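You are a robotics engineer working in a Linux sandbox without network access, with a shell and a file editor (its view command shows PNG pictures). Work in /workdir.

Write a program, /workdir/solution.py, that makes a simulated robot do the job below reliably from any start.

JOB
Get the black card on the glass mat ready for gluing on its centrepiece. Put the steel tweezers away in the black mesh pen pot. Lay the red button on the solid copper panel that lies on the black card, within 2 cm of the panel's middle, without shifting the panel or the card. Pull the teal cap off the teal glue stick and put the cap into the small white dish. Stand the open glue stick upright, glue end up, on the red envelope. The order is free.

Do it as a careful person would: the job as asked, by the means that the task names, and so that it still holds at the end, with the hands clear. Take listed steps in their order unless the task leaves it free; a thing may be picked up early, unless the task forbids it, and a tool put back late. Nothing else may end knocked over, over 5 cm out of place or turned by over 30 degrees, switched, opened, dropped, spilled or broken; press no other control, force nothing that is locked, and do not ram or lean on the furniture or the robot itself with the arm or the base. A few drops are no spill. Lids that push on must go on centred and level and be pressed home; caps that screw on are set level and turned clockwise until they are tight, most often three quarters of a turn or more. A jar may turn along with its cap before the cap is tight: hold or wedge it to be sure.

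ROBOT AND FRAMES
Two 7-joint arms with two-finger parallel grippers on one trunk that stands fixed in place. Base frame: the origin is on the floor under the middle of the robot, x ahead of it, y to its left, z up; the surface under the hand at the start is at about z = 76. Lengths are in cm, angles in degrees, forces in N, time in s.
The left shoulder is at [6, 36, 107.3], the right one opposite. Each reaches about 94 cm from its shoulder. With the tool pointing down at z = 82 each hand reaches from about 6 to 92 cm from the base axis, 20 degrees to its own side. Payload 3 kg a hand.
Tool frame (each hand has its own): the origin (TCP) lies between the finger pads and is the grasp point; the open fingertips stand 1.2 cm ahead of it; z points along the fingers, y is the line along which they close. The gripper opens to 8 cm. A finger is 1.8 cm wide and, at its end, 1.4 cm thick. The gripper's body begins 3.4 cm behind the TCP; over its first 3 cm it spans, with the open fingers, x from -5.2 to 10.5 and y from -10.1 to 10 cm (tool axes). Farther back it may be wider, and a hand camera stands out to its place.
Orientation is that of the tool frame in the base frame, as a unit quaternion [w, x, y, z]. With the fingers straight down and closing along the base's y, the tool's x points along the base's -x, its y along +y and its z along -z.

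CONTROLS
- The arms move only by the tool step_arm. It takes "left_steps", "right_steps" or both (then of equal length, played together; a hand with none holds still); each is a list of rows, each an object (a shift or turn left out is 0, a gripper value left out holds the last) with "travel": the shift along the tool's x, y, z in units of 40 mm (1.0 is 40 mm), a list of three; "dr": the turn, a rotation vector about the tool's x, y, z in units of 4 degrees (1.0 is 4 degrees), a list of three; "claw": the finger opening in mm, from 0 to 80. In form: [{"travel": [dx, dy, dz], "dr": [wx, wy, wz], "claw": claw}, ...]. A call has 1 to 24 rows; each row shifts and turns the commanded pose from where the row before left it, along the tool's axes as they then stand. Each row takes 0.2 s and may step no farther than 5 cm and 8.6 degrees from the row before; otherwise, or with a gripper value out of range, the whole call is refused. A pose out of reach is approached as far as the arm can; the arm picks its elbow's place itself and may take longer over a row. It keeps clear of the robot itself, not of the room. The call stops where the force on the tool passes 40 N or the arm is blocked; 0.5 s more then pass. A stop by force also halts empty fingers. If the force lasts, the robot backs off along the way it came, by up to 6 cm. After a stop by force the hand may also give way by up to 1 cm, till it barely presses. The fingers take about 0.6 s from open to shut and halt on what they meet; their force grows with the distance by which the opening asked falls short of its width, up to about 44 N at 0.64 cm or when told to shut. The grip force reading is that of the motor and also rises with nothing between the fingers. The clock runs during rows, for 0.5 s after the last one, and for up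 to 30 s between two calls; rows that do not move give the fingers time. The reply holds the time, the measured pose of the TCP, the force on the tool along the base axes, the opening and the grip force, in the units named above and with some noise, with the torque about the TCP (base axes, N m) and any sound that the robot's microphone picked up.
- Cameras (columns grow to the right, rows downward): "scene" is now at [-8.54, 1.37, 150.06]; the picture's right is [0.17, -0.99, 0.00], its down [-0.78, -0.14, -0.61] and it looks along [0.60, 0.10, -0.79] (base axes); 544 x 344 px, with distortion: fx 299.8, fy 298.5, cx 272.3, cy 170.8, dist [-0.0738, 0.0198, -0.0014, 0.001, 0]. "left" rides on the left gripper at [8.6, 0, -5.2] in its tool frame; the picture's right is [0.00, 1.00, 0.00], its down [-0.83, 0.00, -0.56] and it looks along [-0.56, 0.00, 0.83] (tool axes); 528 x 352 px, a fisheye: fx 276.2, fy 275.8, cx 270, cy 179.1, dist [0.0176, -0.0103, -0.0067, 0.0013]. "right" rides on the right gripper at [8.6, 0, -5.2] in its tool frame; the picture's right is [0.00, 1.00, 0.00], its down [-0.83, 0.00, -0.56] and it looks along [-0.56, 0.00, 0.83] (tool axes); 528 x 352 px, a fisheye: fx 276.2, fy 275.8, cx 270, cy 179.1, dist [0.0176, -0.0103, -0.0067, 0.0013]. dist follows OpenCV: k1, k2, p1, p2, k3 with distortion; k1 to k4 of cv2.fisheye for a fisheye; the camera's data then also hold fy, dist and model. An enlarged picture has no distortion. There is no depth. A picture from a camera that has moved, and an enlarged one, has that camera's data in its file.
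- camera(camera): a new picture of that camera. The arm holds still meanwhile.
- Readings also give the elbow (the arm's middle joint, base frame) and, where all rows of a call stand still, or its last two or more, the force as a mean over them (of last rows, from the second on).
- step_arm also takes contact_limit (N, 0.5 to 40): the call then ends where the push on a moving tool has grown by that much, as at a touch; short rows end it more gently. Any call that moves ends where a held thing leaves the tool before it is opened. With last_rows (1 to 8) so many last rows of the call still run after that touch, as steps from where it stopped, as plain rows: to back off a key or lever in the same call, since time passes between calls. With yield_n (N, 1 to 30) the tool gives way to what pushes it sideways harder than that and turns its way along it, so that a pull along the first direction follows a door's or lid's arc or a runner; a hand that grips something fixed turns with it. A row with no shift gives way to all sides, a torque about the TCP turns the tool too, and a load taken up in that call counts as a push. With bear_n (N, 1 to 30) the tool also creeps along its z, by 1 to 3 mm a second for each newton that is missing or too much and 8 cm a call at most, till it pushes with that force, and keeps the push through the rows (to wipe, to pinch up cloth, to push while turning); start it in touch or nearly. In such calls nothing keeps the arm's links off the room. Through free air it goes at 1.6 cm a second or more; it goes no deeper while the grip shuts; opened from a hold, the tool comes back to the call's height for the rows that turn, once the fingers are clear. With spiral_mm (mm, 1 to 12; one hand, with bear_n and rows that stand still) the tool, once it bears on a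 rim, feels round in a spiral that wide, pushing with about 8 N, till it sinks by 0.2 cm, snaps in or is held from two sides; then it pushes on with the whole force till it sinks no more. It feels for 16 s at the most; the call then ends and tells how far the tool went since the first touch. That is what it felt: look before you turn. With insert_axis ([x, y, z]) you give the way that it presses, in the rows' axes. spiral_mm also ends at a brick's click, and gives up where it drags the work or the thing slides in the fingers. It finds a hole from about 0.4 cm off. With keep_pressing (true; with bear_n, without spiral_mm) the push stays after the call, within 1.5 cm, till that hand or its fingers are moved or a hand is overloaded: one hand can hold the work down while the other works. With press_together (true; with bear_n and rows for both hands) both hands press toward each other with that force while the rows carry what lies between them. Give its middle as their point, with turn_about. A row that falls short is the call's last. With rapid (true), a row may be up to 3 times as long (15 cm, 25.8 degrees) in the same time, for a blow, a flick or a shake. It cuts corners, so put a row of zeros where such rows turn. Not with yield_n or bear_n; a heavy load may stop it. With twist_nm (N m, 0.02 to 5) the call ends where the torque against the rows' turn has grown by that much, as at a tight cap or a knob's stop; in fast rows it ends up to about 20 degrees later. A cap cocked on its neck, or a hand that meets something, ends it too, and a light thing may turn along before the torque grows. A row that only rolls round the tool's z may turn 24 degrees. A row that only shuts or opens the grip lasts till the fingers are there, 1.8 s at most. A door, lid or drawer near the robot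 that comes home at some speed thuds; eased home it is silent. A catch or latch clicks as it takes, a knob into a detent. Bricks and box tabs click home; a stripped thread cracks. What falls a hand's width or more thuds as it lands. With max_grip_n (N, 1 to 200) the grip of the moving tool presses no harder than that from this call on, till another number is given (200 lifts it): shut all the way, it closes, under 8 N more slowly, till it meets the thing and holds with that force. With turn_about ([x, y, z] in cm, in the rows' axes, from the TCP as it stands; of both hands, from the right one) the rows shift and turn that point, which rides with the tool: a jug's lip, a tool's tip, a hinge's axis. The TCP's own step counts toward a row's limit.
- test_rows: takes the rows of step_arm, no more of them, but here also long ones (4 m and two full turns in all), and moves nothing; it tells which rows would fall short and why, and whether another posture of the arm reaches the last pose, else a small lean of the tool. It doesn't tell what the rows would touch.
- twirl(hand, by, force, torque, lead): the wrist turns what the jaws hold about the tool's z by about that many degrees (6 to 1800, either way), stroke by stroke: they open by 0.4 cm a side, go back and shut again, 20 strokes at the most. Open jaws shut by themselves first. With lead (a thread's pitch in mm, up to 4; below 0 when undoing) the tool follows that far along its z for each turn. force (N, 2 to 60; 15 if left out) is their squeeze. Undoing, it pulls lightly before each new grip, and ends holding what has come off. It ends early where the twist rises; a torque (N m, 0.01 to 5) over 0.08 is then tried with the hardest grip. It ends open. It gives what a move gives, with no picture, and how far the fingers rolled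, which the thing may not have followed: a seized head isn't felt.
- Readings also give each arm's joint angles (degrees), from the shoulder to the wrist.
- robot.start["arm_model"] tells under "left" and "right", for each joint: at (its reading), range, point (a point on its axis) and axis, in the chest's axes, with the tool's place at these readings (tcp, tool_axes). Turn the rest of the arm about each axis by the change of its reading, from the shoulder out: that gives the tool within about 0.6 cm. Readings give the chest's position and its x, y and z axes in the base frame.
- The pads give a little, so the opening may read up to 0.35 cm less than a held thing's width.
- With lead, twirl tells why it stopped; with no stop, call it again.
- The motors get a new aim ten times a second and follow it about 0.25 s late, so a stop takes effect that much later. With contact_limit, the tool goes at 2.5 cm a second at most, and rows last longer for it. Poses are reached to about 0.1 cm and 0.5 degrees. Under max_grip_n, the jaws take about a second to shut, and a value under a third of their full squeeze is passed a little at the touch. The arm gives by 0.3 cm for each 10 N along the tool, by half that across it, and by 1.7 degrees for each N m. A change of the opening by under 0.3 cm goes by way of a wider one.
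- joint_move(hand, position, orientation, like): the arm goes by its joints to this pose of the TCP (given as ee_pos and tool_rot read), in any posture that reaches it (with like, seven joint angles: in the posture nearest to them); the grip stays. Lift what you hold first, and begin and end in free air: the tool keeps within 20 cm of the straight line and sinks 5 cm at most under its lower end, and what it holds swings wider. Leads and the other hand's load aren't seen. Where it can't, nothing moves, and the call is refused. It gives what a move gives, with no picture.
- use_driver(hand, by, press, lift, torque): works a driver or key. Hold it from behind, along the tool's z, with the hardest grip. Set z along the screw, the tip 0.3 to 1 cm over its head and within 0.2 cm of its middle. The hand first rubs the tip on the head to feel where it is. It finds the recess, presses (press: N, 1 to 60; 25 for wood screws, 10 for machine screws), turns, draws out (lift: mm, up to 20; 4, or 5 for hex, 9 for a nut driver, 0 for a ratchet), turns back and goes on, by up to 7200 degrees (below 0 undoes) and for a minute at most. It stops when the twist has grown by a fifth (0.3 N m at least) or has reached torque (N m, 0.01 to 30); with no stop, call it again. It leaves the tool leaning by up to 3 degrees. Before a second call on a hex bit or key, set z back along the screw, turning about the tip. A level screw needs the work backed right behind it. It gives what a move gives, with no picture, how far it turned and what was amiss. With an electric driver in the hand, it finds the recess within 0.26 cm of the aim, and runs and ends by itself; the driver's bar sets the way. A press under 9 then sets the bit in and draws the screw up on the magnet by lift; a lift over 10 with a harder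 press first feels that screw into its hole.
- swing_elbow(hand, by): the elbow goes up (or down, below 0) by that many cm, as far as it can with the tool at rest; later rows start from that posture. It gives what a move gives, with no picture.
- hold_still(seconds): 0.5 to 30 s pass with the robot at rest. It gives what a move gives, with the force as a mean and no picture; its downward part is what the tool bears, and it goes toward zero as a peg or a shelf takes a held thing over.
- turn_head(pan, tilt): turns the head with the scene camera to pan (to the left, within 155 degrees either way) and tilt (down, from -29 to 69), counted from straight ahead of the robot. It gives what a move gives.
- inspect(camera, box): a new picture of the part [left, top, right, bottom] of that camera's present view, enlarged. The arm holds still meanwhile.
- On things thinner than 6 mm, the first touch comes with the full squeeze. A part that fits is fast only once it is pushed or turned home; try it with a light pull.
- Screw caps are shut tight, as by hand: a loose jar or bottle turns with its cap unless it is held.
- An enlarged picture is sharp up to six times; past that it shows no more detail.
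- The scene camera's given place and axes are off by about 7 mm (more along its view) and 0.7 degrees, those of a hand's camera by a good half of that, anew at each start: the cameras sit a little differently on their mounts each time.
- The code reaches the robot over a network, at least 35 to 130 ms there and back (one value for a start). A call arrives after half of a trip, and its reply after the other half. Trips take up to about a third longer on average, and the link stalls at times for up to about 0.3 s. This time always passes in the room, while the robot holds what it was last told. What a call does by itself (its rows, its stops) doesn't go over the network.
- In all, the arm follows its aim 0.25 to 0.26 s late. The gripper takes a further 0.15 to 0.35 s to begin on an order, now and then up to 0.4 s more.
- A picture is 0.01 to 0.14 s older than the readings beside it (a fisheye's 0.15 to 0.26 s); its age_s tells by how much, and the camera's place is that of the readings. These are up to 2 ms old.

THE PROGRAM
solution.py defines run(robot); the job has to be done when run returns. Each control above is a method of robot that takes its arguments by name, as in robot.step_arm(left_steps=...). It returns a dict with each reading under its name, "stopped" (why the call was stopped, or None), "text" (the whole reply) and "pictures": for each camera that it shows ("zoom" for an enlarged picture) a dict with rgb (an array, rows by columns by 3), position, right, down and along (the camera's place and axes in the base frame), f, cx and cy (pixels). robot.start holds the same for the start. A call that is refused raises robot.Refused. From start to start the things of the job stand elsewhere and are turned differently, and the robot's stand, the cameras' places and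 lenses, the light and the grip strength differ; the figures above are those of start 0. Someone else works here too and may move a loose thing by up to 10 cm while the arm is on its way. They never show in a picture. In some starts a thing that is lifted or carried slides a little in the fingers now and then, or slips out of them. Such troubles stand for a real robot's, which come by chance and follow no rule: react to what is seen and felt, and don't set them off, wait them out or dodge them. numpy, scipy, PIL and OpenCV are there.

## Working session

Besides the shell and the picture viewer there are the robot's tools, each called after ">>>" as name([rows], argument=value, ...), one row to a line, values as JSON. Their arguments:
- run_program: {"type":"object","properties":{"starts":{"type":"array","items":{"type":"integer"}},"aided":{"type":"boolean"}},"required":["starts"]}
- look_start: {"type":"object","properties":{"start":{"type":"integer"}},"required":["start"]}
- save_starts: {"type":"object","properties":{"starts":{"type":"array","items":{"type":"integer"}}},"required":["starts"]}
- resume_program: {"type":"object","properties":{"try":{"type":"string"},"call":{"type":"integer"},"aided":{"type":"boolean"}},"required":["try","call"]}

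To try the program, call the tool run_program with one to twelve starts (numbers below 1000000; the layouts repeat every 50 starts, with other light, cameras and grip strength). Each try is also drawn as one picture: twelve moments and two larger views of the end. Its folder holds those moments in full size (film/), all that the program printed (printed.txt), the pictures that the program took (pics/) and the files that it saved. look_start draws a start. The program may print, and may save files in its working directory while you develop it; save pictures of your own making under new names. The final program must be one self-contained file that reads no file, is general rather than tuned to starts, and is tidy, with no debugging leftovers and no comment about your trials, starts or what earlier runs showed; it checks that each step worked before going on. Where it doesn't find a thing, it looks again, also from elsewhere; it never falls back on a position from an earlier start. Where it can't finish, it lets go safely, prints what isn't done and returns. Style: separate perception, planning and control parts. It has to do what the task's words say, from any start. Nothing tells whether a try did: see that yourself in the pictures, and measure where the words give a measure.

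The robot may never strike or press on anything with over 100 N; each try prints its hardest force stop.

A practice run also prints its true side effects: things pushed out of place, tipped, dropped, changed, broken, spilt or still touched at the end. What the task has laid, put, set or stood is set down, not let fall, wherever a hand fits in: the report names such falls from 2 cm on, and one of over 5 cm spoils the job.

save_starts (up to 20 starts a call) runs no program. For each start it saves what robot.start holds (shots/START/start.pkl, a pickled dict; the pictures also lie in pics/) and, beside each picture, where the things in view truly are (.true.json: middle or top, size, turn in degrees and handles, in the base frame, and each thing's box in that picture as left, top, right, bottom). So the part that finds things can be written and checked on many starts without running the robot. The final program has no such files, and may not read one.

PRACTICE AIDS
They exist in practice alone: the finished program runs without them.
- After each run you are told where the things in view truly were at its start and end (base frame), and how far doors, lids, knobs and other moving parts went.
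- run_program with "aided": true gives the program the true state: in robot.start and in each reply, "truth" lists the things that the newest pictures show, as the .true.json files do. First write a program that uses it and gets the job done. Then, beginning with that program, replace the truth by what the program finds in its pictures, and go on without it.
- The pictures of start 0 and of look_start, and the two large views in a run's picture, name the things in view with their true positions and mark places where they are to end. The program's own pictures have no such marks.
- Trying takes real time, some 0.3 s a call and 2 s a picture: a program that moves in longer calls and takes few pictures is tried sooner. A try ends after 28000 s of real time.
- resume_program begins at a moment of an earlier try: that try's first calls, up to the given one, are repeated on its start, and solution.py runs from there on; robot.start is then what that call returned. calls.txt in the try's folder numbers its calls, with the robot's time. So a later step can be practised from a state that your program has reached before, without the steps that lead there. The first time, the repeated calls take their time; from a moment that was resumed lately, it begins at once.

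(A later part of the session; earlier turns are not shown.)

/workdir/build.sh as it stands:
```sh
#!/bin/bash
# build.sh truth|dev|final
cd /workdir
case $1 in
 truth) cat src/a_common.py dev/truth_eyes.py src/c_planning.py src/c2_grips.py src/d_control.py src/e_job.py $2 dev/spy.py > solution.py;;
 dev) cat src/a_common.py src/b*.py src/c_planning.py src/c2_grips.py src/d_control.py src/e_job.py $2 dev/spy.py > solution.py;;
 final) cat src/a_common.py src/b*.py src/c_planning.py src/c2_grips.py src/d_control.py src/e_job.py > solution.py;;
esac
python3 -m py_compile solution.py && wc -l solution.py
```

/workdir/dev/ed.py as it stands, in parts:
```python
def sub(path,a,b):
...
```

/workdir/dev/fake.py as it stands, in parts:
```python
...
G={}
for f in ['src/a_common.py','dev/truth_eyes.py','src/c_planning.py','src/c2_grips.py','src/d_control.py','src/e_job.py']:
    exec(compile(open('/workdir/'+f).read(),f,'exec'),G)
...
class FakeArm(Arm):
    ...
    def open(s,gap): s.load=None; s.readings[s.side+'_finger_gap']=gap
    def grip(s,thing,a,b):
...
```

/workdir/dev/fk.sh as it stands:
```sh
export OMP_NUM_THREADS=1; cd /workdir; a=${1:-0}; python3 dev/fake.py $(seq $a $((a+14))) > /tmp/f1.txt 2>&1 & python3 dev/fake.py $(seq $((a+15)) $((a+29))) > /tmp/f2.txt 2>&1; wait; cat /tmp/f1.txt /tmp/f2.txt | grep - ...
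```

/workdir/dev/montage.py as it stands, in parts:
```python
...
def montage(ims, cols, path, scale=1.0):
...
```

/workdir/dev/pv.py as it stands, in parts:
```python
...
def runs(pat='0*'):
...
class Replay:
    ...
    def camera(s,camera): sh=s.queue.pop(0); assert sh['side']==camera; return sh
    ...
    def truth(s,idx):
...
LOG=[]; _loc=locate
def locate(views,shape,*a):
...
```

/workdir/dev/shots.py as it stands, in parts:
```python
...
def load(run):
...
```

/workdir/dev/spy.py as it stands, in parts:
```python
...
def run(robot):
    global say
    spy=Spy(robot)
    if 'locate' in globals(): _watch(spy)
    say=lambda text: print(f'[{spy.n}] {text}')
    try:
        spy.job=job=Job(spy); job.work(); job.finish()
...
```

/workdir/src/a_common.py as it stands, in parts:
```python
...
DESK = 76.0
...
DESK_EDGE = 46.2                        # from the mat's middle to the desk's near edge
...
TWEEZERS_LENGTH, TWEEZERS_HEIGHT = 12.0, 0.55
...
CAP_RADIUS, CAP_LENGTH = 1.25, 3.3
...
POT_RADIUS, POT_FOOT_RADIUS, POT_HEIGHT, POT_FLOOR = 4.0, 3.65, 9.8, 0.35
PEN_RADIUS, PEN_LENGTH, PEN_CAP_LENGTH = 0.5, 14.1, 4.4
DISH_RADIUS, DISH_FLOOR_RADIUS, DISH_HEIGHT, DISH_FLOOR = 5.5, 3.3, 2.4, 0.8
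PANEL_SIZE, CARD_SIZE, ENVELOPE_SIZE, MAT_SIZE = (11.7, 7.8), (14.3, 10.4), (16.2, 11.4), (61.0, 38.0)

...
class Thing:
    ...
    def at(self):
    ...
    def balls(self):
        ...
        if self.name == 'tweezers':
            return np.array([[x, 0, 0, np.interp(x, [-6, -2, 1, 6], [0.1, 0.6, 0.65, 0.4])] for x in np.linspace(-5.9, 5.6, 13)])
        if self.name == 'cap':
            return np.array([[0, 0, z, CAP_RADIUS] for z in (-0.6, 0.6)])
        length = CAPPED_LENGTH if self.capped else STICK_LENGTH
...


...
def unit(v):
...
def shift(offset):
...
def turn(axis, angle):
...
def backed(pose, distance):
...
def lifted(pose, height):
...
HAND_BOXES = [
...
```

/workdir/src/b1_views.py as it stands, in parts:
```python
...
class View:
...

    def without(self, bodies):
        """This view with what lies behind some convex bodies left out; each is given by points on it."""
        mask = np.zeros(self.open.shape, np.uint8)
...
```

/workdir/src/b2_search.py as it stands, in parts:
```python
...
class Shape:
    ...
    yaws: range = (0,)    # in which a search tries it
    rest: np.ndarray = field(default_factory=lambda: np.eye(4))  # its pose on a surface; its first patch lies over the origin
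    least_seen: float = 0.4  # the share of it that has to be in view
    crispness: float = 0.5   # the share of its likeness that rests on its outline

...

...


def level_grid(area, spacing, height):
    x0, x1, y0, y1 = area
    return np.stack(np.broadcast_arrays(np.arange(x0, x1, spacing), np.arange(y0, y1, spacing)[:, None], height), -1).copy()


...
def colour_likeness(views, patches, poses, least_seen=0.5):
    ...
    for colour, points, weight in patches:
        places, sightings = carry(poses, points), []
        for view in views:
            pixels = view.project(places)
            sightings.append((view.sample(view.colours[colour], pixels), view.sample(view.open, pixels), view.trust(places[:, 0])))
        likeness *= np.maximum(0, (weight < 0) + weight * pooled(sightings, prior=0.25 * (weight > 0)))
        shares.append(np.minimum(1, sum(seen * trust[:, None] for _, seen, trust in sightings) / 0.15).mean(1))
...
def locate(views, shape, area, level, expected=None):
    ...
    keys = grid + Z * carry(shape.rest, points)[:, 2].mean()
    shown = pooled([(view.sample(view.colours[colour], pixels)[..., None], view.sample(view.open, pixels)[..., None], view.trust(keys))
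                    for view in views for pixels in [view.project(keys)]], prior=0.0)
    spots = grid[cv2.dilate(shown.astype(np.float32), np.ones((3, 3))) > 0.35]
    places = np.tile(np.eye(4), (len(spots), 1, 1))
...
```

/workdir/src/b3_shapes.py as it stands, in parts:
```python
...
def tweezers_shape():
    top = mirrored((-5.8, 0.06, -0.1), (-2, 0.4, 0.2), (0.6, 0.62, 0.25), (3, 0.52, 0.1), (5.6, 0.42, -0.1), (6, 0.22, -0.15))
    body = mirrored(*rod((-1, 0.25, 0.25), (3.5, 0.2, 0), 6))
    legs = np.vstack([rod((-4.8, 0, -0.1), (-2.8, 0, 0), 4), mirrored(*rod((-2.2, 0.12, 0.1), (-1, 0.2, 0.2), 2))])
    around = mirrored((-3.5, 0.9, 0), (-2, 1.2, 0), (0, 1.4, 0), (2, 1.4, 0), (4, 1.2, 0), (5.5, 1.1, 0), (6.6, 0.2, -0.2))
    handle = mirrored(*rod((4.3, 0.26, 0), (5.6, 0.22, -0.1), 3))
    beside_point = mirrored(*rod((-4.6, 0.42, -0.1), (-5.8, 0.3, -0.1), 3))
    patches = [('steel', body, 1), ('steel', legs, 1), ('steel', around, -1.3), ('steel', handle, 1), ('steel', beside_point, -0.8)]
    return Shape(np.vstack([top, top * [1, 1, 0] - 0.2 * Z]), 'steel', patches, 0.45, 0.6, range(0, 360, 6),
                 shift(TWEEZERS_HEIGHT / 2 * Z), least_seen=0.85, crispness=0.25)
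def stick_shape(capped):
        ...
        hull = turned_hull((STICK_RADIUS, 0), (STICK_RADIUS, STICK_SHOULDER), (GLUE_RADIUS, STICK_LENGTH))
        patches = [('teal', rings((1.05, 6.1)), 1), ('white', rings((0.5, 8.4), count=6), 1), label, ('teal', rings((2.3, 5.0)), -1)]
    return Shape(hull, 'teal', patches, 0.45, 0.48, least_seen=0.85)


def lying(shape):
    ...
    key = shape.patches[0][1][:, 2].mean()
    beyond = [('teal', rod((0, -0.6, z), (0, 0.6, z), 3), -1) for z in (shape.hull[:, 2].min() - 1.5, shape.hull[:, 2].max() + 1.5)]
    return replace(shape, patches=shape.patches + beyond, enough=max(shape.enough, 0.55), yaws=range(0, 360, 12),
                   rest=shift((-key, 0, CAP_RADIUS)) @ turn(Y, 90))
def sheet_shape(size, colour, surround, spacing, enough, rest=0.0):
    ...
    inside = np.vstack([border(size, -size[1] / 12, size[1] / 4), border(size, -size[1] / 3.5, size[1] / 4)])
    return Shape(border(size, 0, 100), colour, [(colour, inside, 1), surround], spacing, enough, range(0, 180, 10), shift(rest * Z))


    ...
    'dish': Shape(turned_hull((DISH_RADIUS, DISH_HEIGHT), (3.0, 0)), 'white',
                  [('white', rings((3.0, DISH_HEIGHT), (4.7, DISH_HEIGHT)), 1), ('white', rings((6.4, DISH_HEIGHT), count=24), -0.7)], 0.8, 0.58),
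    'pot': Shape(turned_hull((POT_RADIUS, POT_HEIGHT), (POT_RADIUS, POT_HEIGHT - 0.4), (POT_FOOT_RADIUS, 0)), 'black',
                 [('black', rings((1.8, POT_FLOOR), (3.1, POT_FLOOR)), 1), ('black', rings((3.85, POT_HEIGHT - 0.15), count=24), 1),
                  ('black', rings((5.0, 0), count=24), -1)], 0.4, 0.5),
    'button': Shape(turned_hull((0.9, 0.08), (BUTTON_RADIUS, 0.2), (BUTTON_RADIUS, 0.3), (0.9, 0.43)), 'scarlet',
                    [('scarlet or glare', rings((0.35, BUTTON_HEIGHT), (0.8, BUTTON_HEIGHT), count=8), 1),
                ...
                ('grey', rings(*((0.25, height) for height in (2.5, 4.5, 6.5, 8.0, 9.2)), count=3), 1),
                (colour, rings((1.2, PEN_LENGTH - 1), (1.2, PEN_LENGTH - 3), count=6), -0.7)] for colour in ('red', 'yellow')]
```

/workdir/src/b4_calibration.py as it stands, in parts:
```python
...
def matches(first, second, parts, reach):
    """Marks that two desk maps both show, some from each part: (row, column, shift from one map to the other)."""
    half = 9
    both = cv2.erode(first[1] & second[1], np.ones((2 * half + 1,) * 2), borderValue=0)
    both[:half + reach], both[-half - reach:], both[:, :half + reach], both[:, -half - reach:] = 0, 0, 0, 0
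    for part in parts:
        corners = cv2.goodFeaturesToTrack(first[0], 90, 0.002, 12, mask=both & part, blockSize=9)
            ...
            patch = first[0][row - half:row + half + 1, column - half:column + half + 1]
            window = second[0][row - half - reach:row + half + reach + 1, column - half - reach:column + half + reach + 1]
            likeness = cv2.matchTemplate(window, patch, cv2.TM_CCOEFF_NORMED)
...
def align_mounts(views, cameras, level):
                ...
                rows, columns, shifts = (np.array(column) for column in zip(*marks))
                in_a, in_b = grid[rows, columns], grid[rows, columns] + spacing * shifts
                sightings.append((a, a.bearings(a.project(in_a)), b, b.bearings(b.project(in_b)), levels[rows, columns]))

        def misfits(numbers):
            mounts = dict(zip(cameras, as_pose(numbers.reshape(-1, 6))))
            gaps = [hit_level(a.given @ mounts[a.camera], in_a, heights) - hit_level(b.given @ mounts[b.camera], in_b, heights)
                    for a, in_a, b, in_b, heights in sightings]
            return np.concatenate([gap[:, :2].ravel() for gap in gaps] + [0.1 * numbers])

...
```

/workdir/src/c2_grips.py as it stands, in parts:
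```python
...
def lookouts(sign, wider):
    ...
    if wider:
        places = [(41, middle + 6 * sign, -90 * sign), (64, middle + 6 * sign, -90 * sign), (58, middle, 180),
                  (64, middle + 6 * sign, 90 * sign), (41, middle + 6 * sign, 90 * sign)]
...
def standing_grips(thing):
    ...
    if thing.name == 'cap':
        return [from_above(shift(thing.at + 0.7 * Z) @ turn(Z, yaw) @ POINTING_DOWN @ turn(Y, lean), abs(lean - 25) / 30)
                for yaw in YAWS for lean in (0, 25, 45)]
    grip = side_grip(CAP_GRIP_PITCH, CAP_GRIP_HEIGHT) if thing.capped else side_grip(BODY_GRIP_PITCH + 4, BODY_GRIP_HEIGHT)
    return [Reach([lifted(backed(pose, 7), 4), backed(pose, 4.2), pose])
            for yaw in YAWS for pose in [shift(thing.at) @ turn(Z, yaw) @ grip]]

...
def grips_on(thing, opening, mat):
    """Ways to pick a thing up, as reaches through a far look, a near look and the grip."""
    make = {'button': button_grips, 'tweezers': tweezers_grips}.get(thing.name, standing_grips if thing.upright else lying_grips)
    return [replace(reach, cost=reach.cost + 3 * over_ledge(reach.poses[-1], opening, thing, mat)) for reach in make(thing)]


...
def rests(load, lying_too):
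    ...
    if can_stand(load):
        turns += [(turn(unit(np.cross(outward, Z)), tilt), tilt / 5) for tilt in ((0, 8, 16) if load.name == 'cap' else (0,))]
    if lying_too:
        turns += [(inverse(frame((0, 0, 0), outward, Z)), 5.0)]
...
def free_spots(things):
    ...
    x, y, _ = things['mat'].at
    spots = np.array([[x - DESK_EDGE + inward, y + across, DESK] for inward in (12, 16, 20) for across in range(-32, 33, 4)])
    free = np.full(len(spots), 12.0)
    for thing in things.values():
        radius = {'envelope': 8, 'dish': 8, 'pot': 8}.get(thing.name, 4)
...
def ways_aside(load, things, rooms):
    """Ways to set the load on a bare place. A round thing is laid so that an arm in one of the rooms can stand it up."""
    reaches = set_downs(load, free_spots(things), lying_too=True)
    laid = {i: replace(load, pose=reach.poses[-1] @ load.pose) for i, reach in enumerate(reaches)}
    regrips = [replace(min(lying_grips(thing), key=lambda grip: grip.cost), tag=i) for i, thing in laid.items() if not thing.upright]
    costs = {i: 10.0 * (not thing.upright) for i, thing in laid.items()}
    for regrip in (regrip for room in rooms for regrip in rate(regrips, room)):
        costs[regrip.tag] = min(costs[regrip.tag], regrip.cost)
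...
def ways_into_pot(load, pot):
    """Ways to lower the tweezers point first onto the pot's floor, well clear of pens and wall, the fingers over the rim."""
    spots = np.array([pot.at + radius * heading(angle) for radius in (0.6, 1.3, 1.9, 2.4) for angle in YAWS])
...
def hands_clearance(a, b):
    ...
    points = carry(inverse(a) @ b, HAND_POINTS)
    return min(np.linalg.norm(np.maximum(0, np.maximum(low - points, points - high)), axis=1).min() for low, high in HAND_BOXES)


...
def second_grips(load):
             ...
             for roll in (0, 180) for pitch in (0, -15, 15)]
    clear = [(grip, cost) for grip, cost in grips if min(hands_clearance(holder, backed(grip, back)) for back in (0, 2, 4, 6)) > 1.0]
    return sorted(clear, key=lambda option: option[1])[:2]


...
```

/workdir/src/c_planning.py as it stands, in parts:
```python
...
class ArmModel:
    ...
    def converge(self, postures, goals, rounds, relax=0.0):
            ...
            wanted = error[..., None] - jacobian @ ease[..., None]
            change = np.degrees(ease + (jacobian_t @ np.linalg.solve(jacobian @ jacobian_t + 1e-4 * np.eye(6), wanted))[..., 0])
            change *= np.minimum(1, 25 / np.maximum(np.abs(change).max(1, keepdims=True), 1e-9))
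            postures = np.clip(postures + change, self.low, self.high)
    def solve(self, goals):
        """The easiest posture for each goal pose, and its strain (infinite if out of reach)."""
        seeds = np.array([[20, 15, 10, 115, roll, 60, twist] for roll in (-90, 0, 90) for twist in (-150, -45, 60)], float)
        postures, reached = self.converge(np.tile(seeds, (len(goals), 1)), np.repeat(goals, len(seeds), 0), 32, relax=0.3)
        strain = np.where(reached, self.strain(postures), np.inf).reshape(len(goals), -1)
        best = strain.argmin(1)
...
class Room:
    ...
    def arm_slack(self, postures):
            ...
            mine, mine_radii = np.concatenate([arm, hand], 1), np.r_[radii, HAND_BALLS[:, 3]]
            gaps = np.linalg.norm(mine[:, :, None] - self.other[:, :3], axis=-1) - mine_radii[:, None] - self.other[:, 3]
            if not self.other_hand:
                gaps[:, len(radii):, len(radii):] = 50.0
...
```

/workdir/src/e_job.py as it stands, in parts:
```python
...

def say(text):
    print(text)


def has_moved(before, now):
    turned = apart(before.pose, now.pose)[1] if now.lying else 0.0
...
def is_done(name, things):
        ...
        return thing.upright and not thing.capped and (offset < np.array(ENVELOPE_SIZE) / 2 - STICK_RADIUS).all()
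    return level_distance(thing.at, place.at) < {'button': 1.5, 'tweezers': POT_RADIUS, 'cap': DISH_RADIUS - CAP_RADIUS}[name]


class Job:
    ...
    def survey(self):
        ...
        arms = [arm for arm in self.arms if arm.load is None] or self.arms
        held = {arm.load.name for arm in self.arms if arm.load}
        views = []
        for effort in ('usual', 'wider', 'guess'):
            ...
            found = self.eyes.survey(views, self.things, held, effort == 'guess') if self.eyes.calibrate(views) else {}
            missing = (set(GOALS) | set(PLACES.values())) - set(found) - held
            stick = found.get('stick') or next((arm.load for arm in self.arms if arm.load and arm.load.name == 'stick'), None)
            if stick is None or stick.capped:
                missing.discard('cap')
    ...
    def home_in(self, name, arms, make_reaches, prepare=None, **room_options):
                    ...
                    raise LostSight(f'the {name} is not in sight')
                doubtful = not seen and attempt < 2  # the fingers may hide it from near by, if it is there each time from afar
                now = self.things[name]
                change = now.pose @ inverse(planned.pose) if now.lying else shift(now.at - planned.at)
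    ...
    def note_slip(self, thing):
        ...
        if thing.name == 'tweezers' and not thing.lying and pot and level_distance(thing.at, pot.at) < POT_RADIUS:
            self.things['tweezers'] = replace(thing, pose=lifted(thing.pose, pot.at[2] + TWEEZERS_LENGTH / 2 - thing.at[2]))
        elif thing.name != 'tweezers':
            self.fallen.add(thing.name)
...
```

```bash
cd /workdir; cp -r src /tmp/src_before_tidy; cat > /tmp/e.py <<'E'
import sys,re; sys.path.insert(0,'dev')
from ed import sub
A,B2,B3,B4,C2,C,J=('src/'+n+'.py' for n in ('a_common','b2_search','b3_shapes','b4_calibration','c2_grips','c_planning','e_job'))
sub(A,"PEN_RADIUS, PEN_LENGTH, PEN_CAP_LENGTH = 0.5, 14.1, 4.4","PEN_RADIUS, PEN_LENGTH = 0.5, 14.1")
sub(A,"PANEL_SIZE, CARD_SIZE, ENVELOPE_SIZE, MAT_SIZE = (11.7, 7.8), (14.3, 10.4), (16.2, 11.4), (61.0, 38.0)","PANEL_SIZE, ENVELOPE_SIZE, MAT_SIZE = (11.7, 7.8), (16.2, 11.4), (61.0, 38.0)")
sub(A,"""            return np.array([[x, 0, 0, np.interp(x, [-6, -2, 1, 6], [0.1, 0.6, 0.65, 0.4])] for x in np.linspace(-5.9, 5.6, 13)])
""","""            return np.array([[x, 0, 0, np.interp(x, [-6, -2, 1, 6], [0.1, 0.6, 0.65, 0.4])]
                             for x in np.linspace(-5.9, 5.6, 13)])
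""")
sub(B2,"""    rest: np.ndarray = field(default_factory=lambda: np.eye(4))  # its pose on a surface; its first patch lies over the origin
""","""    rest: np.ndarray = field(default_factory=lambda: np.eye(4))  # its pose on a surface, first patch over the origin
""")
sub(B2,"""    return np.stack(np.broadcast_arrays(np.arange(x0, x1, spacing), np.arange(y0, y1, spacing)[:, None], height), -1).copy()
""","""    xs, ys = np.meshgrid(np.arange(x0, x1, spacing), np.arange(y0, y1, spacing))
    return np.stack([xs, ys, np.full(xs.shape, height)], -1)
""")
sub(B2,"""        places, sightings = carry(poses, points), []
        for view in views:
            pixels = view.project(places)
            sightings.append((view.sample(view.colours[colour], pixels), view.sample(view.open, pixels), view.trust(places[:, 0])))
""","""        places = carry(poses, points)
        sightings = [view.sighting(colour, places) for view in views]
""")
sub(B2,"""    shown = pooled([(view.sample(view.colours[colour], pixels)[..., None], view.sample(view.open, pixels)[..., None], view.trust(keys))
                    for view in views for pixels in [view.project(keys)]], prior=0.0)
""","""    shown = np.array([pooled([view.sighting(colour, row[:, None]) for view in views], prior=0.0) for row in keys])
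""")
sub('src/b1_views.py','''    def without(self, bodies):
''','''    def sighting(self, colour, places):
        """For groups of points (n, k, 3): how much each has the colour, whether it is seen, and each group's trust."""
        pixels = self.project(places)
        return self.sample(self.colours[colour], pixels), self.sample(self.open, pixels), self.trust(places[:, 0])

    def without(self, bodies):
''')
sub(B3,"""    top = mirrored((-5.8, 0.06, -0.1), (-2, 0.4, 0.2), (0.6, 0.62, 0.25), (3, 0.52, 0.1), (5.6, 0.42, -0.1), (6, 0.22, -0.15))
""","""    top = mirrored((-5.8, 0.06, -0.1), (-2, 0.4, 0.2), (0.6, 0.62, 0.25),
                   (3, 0.52, 0.1), (5.6, 0.42, -0.1), (6, 0.22, -0.15))
""")
sub(B3,"""    around = mirrored((-3.5, 0.9, 0), (-2, 1.2, 0), (0, 1.4, 0), (2, 1.4, 0), (4, 1.2, 0), (5.5, 1.1, 0), (6.6, 0.2, -0.2))
""","""    around = mirrored((-3.5, 0.9, 0), (-2, 1.2, 0), (0, 1.4, 0), (2, 1.4, 0),
                      (4, 1.2, 0), (5.5, 1.1, 0), (6.6, 0.2, -0.2))
""")
sub(B3,"""    patches = [('steel', body, 1), ('steel', legs, 1), ('steel', around, -1.3), ('steel', handle, 1), ('steel', beside_point, -0.8)]
""","""    patches = [('steel', body, 1), ('steel', legs, 1), ('steel', handle, 1),
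               ('steel', around, -1.3), ('steel', beside_point, -0.8)]
""")
sub(B3,"""        patches = [('teal', rings((1.05, 6.1)), 1), ('white', rings((0.5, 8.4), count=6), 1), label, ('teal', rings((2.3, 5.0)), -1)]
""","""        patches = [('teal', rings((1.05, 6.1)), 1), ('white', rings((0.5, 8.4), count=6), 1), label,
                   ('teal', rings((2.3, 5.0)), -1)]
""")
sub(B3,"""    beyond = [('teal', rod((0, -0.6, z), (0, 0.6, z), 3), -1) for z in (shape.hull[:, 2].min() - 1.5, shape.hull[:, 2].max() + 1.5)]
""","""    low, high = shape.hull[:, 2].min(), shape.hull[:, 2].max()
    beyond = [('teal', rod((0, -0.6, z), (0, 0.6, z), 3), -1) for z in (low - 1.5, high + 1.5)]
""")
sub(B3,"""    return Shape(border(size, 0, 100), colour, [(colour, inside, 1), surround], spacing, enough, range(0, 180, 10), shift(rest * Z))
""","""    patches = [(colour, inside, 1), surround]
    return Shape(border(size, 0, 100), colour, patches, spacing, enough, range(0, 180, 10), shift(rest * Z))
""")
sub(B3,"""                  [('white', rings((3.0, DISH_HEIGHT), (4.7, DISH_HEIGHT)), 1), ('white', rings((6.4, DISH_HEIGHT), count=24), -0.7)], 0.8, 0.58),
""","""                  [('white', rings((3.0, DISH_HEIGHT), (4.7, DISH_HEIGHT)), 1),
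                   ('white', rings((6.4, DISH_HEIGHT), count=24), -0.7)], 0.8, 0.58),
""")
sub(B3,"""                 [('black', rings((1.8, POT_FLOOR), (3.1, POT_FLOOR)), 1), ('black', rings((3.85, POT_HEIGHT - 0.15), count=24), 1),
""","""                 [('black', rings((1.8, POT_FLOOR), (3.1, POT_FLOOR)), 1),
                  ('black', rings((3.85, POT_HEIGHT - 0.15), count=24), 1),
""")
sub(B3,"""-0.7)] for colour in ('red', 'yellow')]""","""-0.7)]
               for colour in ('red', 'yellow')]""")
sub(B4,"""    half = 9
""","""    half = 9
    wide = half + reach
""")
sub(B4,"""    both[:half + reach], both[-half - reach:], both[:, :half + reach], both[:, -half - reach:] = 0, 0, 0, 0
""","""    both[:wide] = both[-wide:] = both[:, :wide] = both[:, -wide:] = 0
""")
sub(B4,"second[0][row - half - reach:row + half + reach + 1, column - half - reach:column + half + reach + 1]","second[0][row - wide:row + wide + 1, column - wide:column + wide + 1]")
sub(B4,"""                in_a, in_b = grid[rows, columns], grid[rows, columns] + spacing * shifts
                sightings.append((a, a.bearings(a.project(in_a)), b, b.bearings(b.project(in_b)), levels[rows, columns]))
""","""                in_a = a.bearings(a.project(grid[rows, columns]))
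                in_b = b.bearings(b.project(grid[rows, columns] + spacing * shifts))
                sightings.append((a, in_a, b, in_b, levels[rows, columns]))
""")
sub(B4,"""            gaps = [hit_level(a.given @ mounts[a.camera], in_a, heights) - hit_level(b.given @ mounts[b.camera], in_b, heights)
""","""            gaps = [hit_level(a.given @ mounts[a.camera], in_a, heights)
                    - hit_level(b.given @ mounts[b.camera], in_b, heights)
""")
sub(C2,"""        return [from_above(shift(thing.at + 0.7 * Z) @ turn(Z, yaw) @ POINTING_DOWN @ turn(Y, lean), abs(lean - 25) / 30)
""","""        upper_half = shift(thing.at + 0.7 * Z)
        return [from_above(upper_half @ turn(Z, yaw) @ POINTING_DOWN @ turn(Y, lean), abs(lean - 25) / 30)
""")
sub(C2,"""    grip = side_grip(CAP_GRIP_PITCH, CAP_GRIP_HEIGHT) if thing.capped else side_grip(BODY_GRIP_PITCH + 4, BODY_GRIP_HEIGHT)
""","""    pitch, height = (CAP_GRIP_PITCH, CAP_GRIP_HEIGHT) if thing.capped else (BODY_GRIP_PITCH + 4, BODY_GRIP_HEIGHT)
""")
sub(C2,"[shift(thing.at) @ turn(Z, yaw) @ grip]]","[shift(thing.at) @ turn(Z, yaw) @ side_grip(pitch, height)]]")
sub(C2,"""    make = {'button': button_grips, 'tweezers': tweezers_grips}.get(thing.name, standing_grips if thing.upright else lying_grips)
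    return [replace(reach, cost=reach.cost + 3 * over_ledge(reach.poses[-1], opening, thing, mat)) for reach in make(thing)]
""","""    round_grips = standing_grips if thing.upright else lying_grips
    reaches = {'button': button_grips, 'tweezers': tweezers_grips}.get(thing.name, round_grips)(thing)
    return [replace(reach, cost=reach.cost + 3 * over_ledge(reach.poses[-1], opening, thing, mat)) for reach in reaches]
""")
sub(C2,"""        turns += [(turn(unit(np.cross(outward, Z)), tilt), tilt / 5) for tilt in ((0, 8, 16) if load.name == 'cap' else (0,))]
""","""        tilts = (0, 8, 16) if load.name == 'cap' else (0,)
        turns += [(turn(unit(np.cross(outward, Z)), tilt), tilt / 5) for tilt in tilts]
""")
sub(C2,"""    spots = np.array([[x - DESK_EDGE + inward, y + across, DESK] for inward in (12, 16, 20) for across in range(-32, 33, 4)])
""","""    spots = np.array([[x - DESK_EDGE + inward, y + across, DESK]
                      for inward in (12, 16, 20) for across in range(-32, 33, 4)])
""")
sub(C2,'''"""Ways to set the load on a bare place. A round thing is laid so that an arm in one of the rooms can stand it up."""''','''"""Ways to set the load on a bare place; a round thing so that an arm in one of the rooms can stand it up."""''')
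sub(C2,"""    regrips = [replace(min(lying_grips(thing), key=lambda grip: grip.cost), tag=i) for i, thing in laid.items() if not thing.upright]
""","""    regrips = [replace(min(lying_grips(thing), key=lambda grip: grip.cost), tag=i)
               for i, thing in laid.items() if not thing.upright]
""")
sub(C2,'''"""Ways to lower the tweezers point first onto the pot's floor, well clear of pens and wall, the fingers over the rim."""''','''"""Ways to lower the tweezers point first into the pot, clear of pens and wall, the fingers over the rim."""''')
sub(C2,"""    return min(np.linalg.norm(np.maximum(0, np.maximum(low - points, points - high)), axis=1).min() for low, high in HAND_BOXES)
""","""    return min(np.linalg.norm(points - np.clip(points, low, high), axis=1).min() for low, high in HAND_BOXES)
""")
sub(C2,"""    clear = [(grip, cost) for grip, cost in grips if min(hands_clearance(holder, backed(grip, back)) for back in (0, 2, 4, 6)) > 1.0]
""","""    clear = [(grip, cost) for grip, cost in grips
             if min(hands_clearance(holder, backed(grip, back)) for back in (0, 2, 4, 6)) > 1.0]
""")
sub(C,"""            change = np.degrees(ease + (jacobian_t @ np.linalg.solve(jacobian @ jacobian_t + 1e-4 * np.eye(6), wanted))[..., 0])
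""","""            least = jacobian_t @ np.linalg.solve(jacobian @ jacobian_t + 1e-4 * np.eye(6), wanted)
            change = np.degrees(ease + least[..., 0])
""")
sub(C,"""        seeds = np.array([[20, 15, 10, 115, roll, 60, twist] for roll in (-90, 0, 90) for twist in (-150, -45, 60)], float)
        postures, reached = self.converge(np.tile(seeds, (len(goals), 1)), np.repeat(goals, len(seeds), 0), 32, relax=0.3)
""","""        seeds = [[20.0, 15, 10, 115, roll, 60, twist] for roll in (-90, 0, 90) for twist in (-150, -45, 60)]
        starts, targets = np.tile(seeds, (len(goals), 1)), np.repeat(goals, len(seeds), 0)
        postures, reached = self.converge(starts, targets, 32, relax=0.3)
""")
sub(C,"""            gaps = np.linalg.norm(mine[:, :, None] - self.other[:, :3], axis=-1) - mine_radii[:, None] - self.other[:, 3]
""","""            distances = np.linalg.norm(mine[:, :, None] - self.other[:, :3], axis=-1)
            gaps = distances - mine_radii[:, None] - self.other[:, 3]
""")
sub(J,"""    return level_distance(thing.at, place.at) < {'button': 1.5, 'tweezers': POT_RADIUS, 'cap': DISH_RADIUS - CAP_RADIUS}[name]
""","""    tolerance = {'button': 1.5, 'tweezers': POT_RADIUS, 'cap': DISH_RADIUS - CAP_RADIUS}[name]
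    return level_distance(thing.at, place.at) < tolerance
""")
sub(J,"""        held = {arm.load.name for arm in self.arms if arm.load}
""","""        held = {arm.load.name: arm.load for arm in self.arms if arm.load}
""")
sub(J,"""set(found) - held
            stick = found.get('stick') or next((arm.load for arm in self.arms if arm.load and arm.load.name == 'stick'), None)
""","""set(found) - set(held)
            stick = found.get('stick') or held.get('stick')
""")
sub(J,"""                doubtful = not seen and attempt < 2  # the fingers may hide it from near by, if it is there each time from afar
""","""                doubtful = not seen and attempt < 2  # if it is there each time from afar, the fingers only hide it
""")
sub(J,"""            self.things['tweezers'] = replace(thing, pose=lifted(thing.pose, pot.at[2] + TWEEZERS_LENGTH / 2 - thing.at[2]))
""","""            fall = thing.at[2] - pot.at[2] - TWEEZERS_LENGTH / 2
            self.things['tweezers'] = replace(thing, pose=lifted(thing.pose, -fall))
""")
sub(J,'''def say(text):
    print(text)


''','')
s=open(J).read(); open(J,'w').write(re.sub(r'\bsay\(','print(',s))
sub('dev/spy.py',"    global say\n","")
sub('dev/spy.py',"""    say=lambda text: print(f'[{spy.n}] {text}')
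""","""    import builtins; globals()['print']=lambda *a: builtins.print(*a) if str(a[0]).startswith('[') else builtins.print(f'[{spy.n}]',*a)
""")
E
python3 /tmp/e.py; ./build.sh final; python3 dev/lint.py; awk 'length>120 {print FILENAME":"FNR": "$0}' src/*.py; grep -n "say\b\|CARD_SIZE\|PEN_CAP_LENGTH" dev/fake.py dev/truth_eyes.py dev/fk.sh
```

```text
1994 solution.py
used once: []
1995 lines; >120: 0 >130: 0
dev/fake.py:71:        G['say']=out.append
```

```bash
cd /workdir; cat > dev/t46.py <<'E'
from pv import *
# replays the first survey; prints time and likenesses
for run in sys.argv[1:]:
    R=Replay(run,cache=False); vs=[R.view(i) for i in R.first[:7]]; LOG.clear(); t=time.process_time()
    f=R.eyes.survey(vs,{},set()); print(run,'%.1fs'%(time.process_time()-t),[(l[0].colour,round(float(l[2]),2)) for l in LOG]); print('   ',{k:v.at[:2].round(2).tolist() for k,v in f.items()})
E
dev/py dev/t46.py 023_start114 030_start279 030_start203; grep locate runs/030_start279/calls.log | head -11
```

```text
023_start114 19.7s [('black', 0.7), ('teal', 0.37), ('teal', 0.69), ('teal', 0.44), ('teal', 0.42), ('white', 0.85), ('red', 0.9), ('copper', 0.89), ('scarlet', 0.9), ('steel', 0.49)]
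    {'mat': [78.99, 9.57], 'pot': [48.24, 9.62], 'stick': [54.99, -17.93], 'dish': [73.24, -16.43], 'envelope': [39.65, 22.01], 'panel': [68.59, 9.47], 'button': [52.99, 17.02]}
030_start279 19.7s [('black', 0.72), ('teal', 0.23), ('teal', 0.67), ('teal', 0.37), ('teal', 0.43), ('white', 0.85), ('red', 0.94), ('copper', 0.87), ('scarlet', 0.92), ('steel', 0.68)]
    {'mat': [64.02, 14.62], 'pot': [34.22, 3.12], 'stick': [40.02, -13.08], 'dish': [50.87, -10.53], 'envelope': [24.64, 22.9], 'panel': [53.67, 14.47], 'button': [24.57, -1.68], 'tweezers': [71.85, -7.12]}
030_start203 20.1s [('black', 0.69), ('teal', 0.28), ('teal', 0.63), ('teal', 0.33), ('teal', 0.39), ('white', 0.82), ('red', 0.88), ('copper', 0.86), ('scarlet', 0.73), ('steel', 0.67)]
    {'mat': [69.06, 9.56], 'pot': [34.91, 5.21], 'stick': [44.86, -17.84], 'dish': [61.06, -14.19], 'envelope': [38.72, 25.0], 'panel': [58.71, 9.41], 'button': [39.11, -5.79], 'tweezers': [76.64, -12.28]}
     locate grey 35.9 18 [64.27 14.42 76.5 ] 0.66 / 0.45
     locate black 7.4 1 [34.22  3.12 76.  ] 0.71 / 0.50
     locate teal 5.2 1 [62.42 52.37 76.  ] 0.23 / 0.48
     locate teal 5.0 1 [ 40.02 -13.08  76.  ] 0.67 / 0.48
     locate teal 5.2 30 [ 32.89 -15.69  77.25] 0.37 / 0.55
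     locate teal 5.0 30 [ 41.87 -12.74  77.25] 0.43 / 0.55
     locate white 5.6 1 [ 50.87 -10.53  76.5 ] 0.85 / 0.58
     locate red 9.9 18 [24.64 22.9  76.  ] 0.94 / 0.62
     locate copper 7.0 18 [53.67 14.47 76.6 ] 0.87 / 0.60
     locate scarlet 1.1 1 [24.57 -1.68 76.  ] 0.92 / 0.62
     locate steel 7.0 60 [71.9  -7.07 76.78] 0.68 / 0.60
```

```bash
cd /workdir; cat > dev/t42.py <<'E'
from pv import *
ims=[]
for run,k in (('023_start114',3),('023_start114',4),('018_start64',3),('018_start64',4)):
    R=Replay(run); v=R.view(R.first[k]); T=R.truth(R.first); t=[x for n,x in T.items() if 'steel craft tweez' in n][0]
    c=np.array(t['centre']); g=level_grid((c[0]-8,c[0]+8,c[1]-8,c[1]+8),0.05,76.8); p=v.project(g)
    rgb=v.sample(v.balanced,p); st=v.sample(v.colours['steel'],p)
    pose=shift(c)@turn(Z,t['yaw']+180); body=v.sample(v.balanced,v.project(carry(pose,SHAPES['tweezers'].patches[0][1]))[None])[0]
    print(run,v.camera.gains.round(2),v.eye.round(1),'body',np.median(body,0).round(2),'mat',np.median(rgb.reshape(-1,3),0).round(2),[round(float(v.sighting('steel',carry(pose[None],pt))[0].mean()),2) for _,pt,_ in SHAPES['tweezers'].patches])
    ims+= [np.clip(rgb[...,::-1]*170,0,255).astype(np.uint8), cv2.cvtColor((st*255).astype(np.uint8),cv2.COLOR_GRAY2BGR)]
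montage(ims,4,'view/a.png',0.9)
E
dev/py dev/t42.py
```

```text
023_start114 [1.23 0.97 0.77] [ 62.6  -7.8 103.8] body [0.54 0.53 0.51] mat [0.82 0.84 0.75] [0.78, 0.35, 0.44, 0.12, 0.09]
023_start114 [1.23 0.97 0.77] [ 44.7  -7.9 103.8] body [0.33 0.34 0.34] mat [0.77 0.79 0.71] [0.15, 0.2, 0.17, 0.17, 0.19]
018_start64 [1.02 1.02 0.94] [ 62.2  -8.3 104.4] body [0.53 0.5  0.49] mat [0.83 0.85 0.77] [0.9, 0.67, 0.96, 0.12, 0.09]
018_start64 [1.02 1.02 0.94] [ 44.3  -8.3 104.4] body [0.37 0.34 0.33] mat [0.76 0.77 0.7 ] [0.28, 0.21, 0.26, 0.22, 0.2]
```

View /workdir/view/a.png

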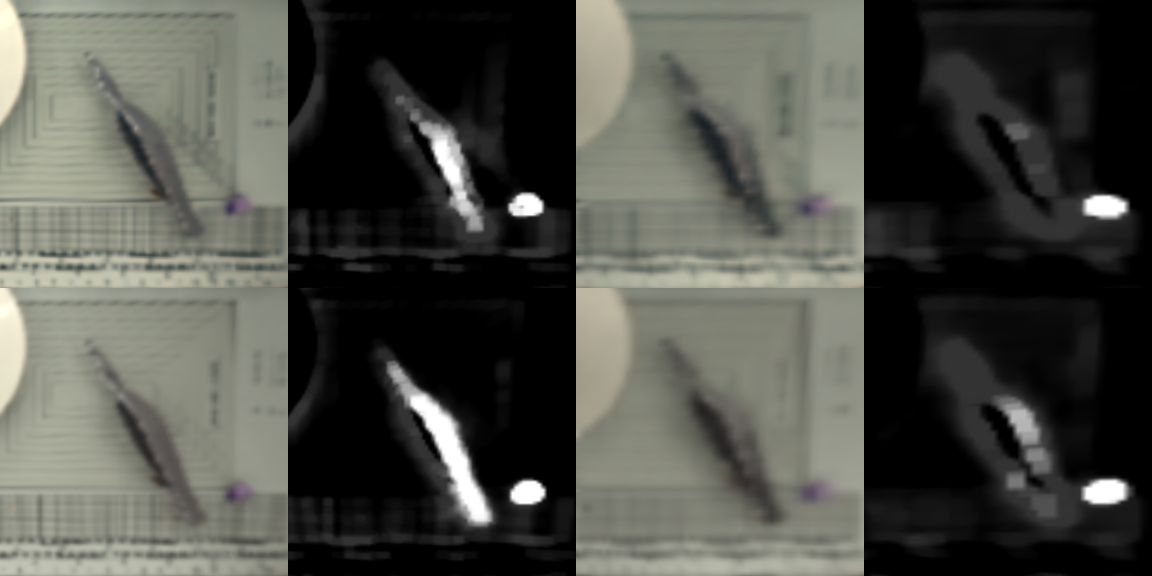

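```bash
cd /workdir; cat > dev/t47.py <<'E'
from pv import *
def make(kind):
    def steel_map(rgb, scale):
        def odd(length): return int(length * scale) | 1
        coarse = np.clip(rgb * 160, 1, 255).astype(np.uint8)
        smooth = cv2.blur(cv2.medianBlur(coarse, odd(0.4)) / np.float32(160), (3, 3))
        around = cv2.medianBlur(coarse, odd(8.0)) / np.float32(160)
        red, green, blue = np.moveaxis(np.log(smooth / around), -1, 0)
        purple={0:np.minimum(red,blue)-green,1:(red+blue)/2-green-0.01,2:(red+blue)/2-green-np.abs(red-blue)/5}[kind]
        on_mat = ramp(green, 0.0, -0.18) * (0.2 + 0.8 * ramp(purple, 0.0, 0.04))
        saturation, light = hue_and_saturation(smooth)[1], smooth.mean(2)
        tint = np.log(smooth[..., 0] * smooth[..., 2] / smooth[..., 1] ** 2)
        anywhere = ramp(tint, -0.06, -0.01) * ramp(light, 1.05, 0.85)
        steel = np.maximum(on_mat, anywhere) * ramp(saturation, 0.3, 0.2) * ramp(light, 0.33, 0.45)
        return cv2.morphologyEx(steel, cv2.MORPH_OPEN, np.ones((3, 3)))
    return steel_map
import pv
for run in ['023_start114','018_start64','017_start60','016_start17','018_start78','023_start112']+runs('030*'):
    R=Replay(run); out=[]
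    for kind in (0,1,2):
        pv.steel_map=make(kind); o=[]
        for idx in (R.first[:7],R.last):
            vs=[R.view(i) for i in idx]; pose,l=locate(vs,SHAPES['tweezers'],R.eyes.area(),R.eyes.level); o.append(round(float(l),2))
        out.append(o)
    print(run,out,flush=True)
E
timeout 570 dev/py dev/t47.py
```

```text
023_start114 [[0.49, 0.33], [0.65, 0.51], [0.6, 0.35]]
018_start64 [[0.65, 0.35], [0.67, 0.52], [0.67, 0.36]]
017_start60 [[0.64, 0.41], [0.65, 0.53], [0.66, 0.42]]
016_start17 [[0.64, 0.39], [0.65, 0.55], [0.66, 0.39]]
018_start78 [[0.73, 0.42], [0.73, 0.52], [0.73, 0.49]]
023_start112 [[0.66, 0.42], [0.68, 0.53], [0.68, 0.45]]
030_start200 [[0.7, 0.37], [0.73, 0.52], [0.72, 0.48]]
030_start203 [[0.67, 0.41], [0.69, 0.42], [0.69, 0.43]]
030_start255 [[0.71, 0.4], [0.73, 0.52], [0.72, 0.49]]
030_start273 [[0.69, 0.45], [0.71, 0.6], [0.7, 0.58]]
030_start277 [[0.72, 0.35], [0.74, 0.61], [0.73, 0.54]]
030_start279 [[0.68, 0.38], [0.71, 0.45], [0.69, 0.43]]
030_start354 [[0.67, 0.42], [0.69, 0.56], [0.69, 0.48]]
030_start369 [[0.7, 0.38], [0.71, 0.46], [0.71, 0.42]]
```

```bash
cd /workdir; sed -i 's/(64, middle + 6 \* sign/(72, middle + 6 * sign/g' src/c2_grips.py; sed -i "s/G\['say'\]=out.append/G['print']=out.append/" dev/fake.py; sed -n 60,80p dev/fake.py | cut -c1-200; grep -n "72, middle" src/c2_grips.py; ./build.sh dev
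```

```text
        for _ in range(50):
            d=heading(rng.uniform(0,360))*rng.uniform(3,10); t=th[name]; p=t.at+d
            if p[0]<th['mat'].at[0]-DESK_EDGE+rad[name] or p[0]>92: continue
            if all(level_distance(p,o.at)>rad[name]+rad[k]+1 for k,o in th.items() if k not in(name,'mat')):
                t.pose=shift(d)@t.pose; t.pens=[(a+d,b+d) for a,b in t.pens]; break
    return th
if __name__=='__main__':
    for n in map(int,sys.argv[1:]):
        th=shuffled(n); miss=[k for k,v in th.items() if v is None]
        if miss: print(n,'missing',miss); continue
        FakeEyes.things=th; FakeArm.calls=0; FakeArm.seen=[]; t0=time.process_time(); out=[]
        G['print']=out.append
        try: j=G["Job"](FakeRobot(n%30)); j.work(); j.finish()
        except Setback as e: out.append("FATAL "+str(e))
        print(n,[f"{o} x{out.count(o)}" for o in dict.fromkeys(out) if not o.startswith(("holding","set the","done","pulled"))],FakeArm.calls,'calls',round(time.process_time()-t0,1),'s',np.min(FakeArm
19:        places = [(41, middle + 6 * sign, -90 * sign), (72, middle + 6 * sign, -90 * sign), (58, middle, 180),
20:                  (72, middle + 6 * sign, 90 * sign), (41, middle + 6 * sign, 90 * sign)]
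2063 solution.py
```

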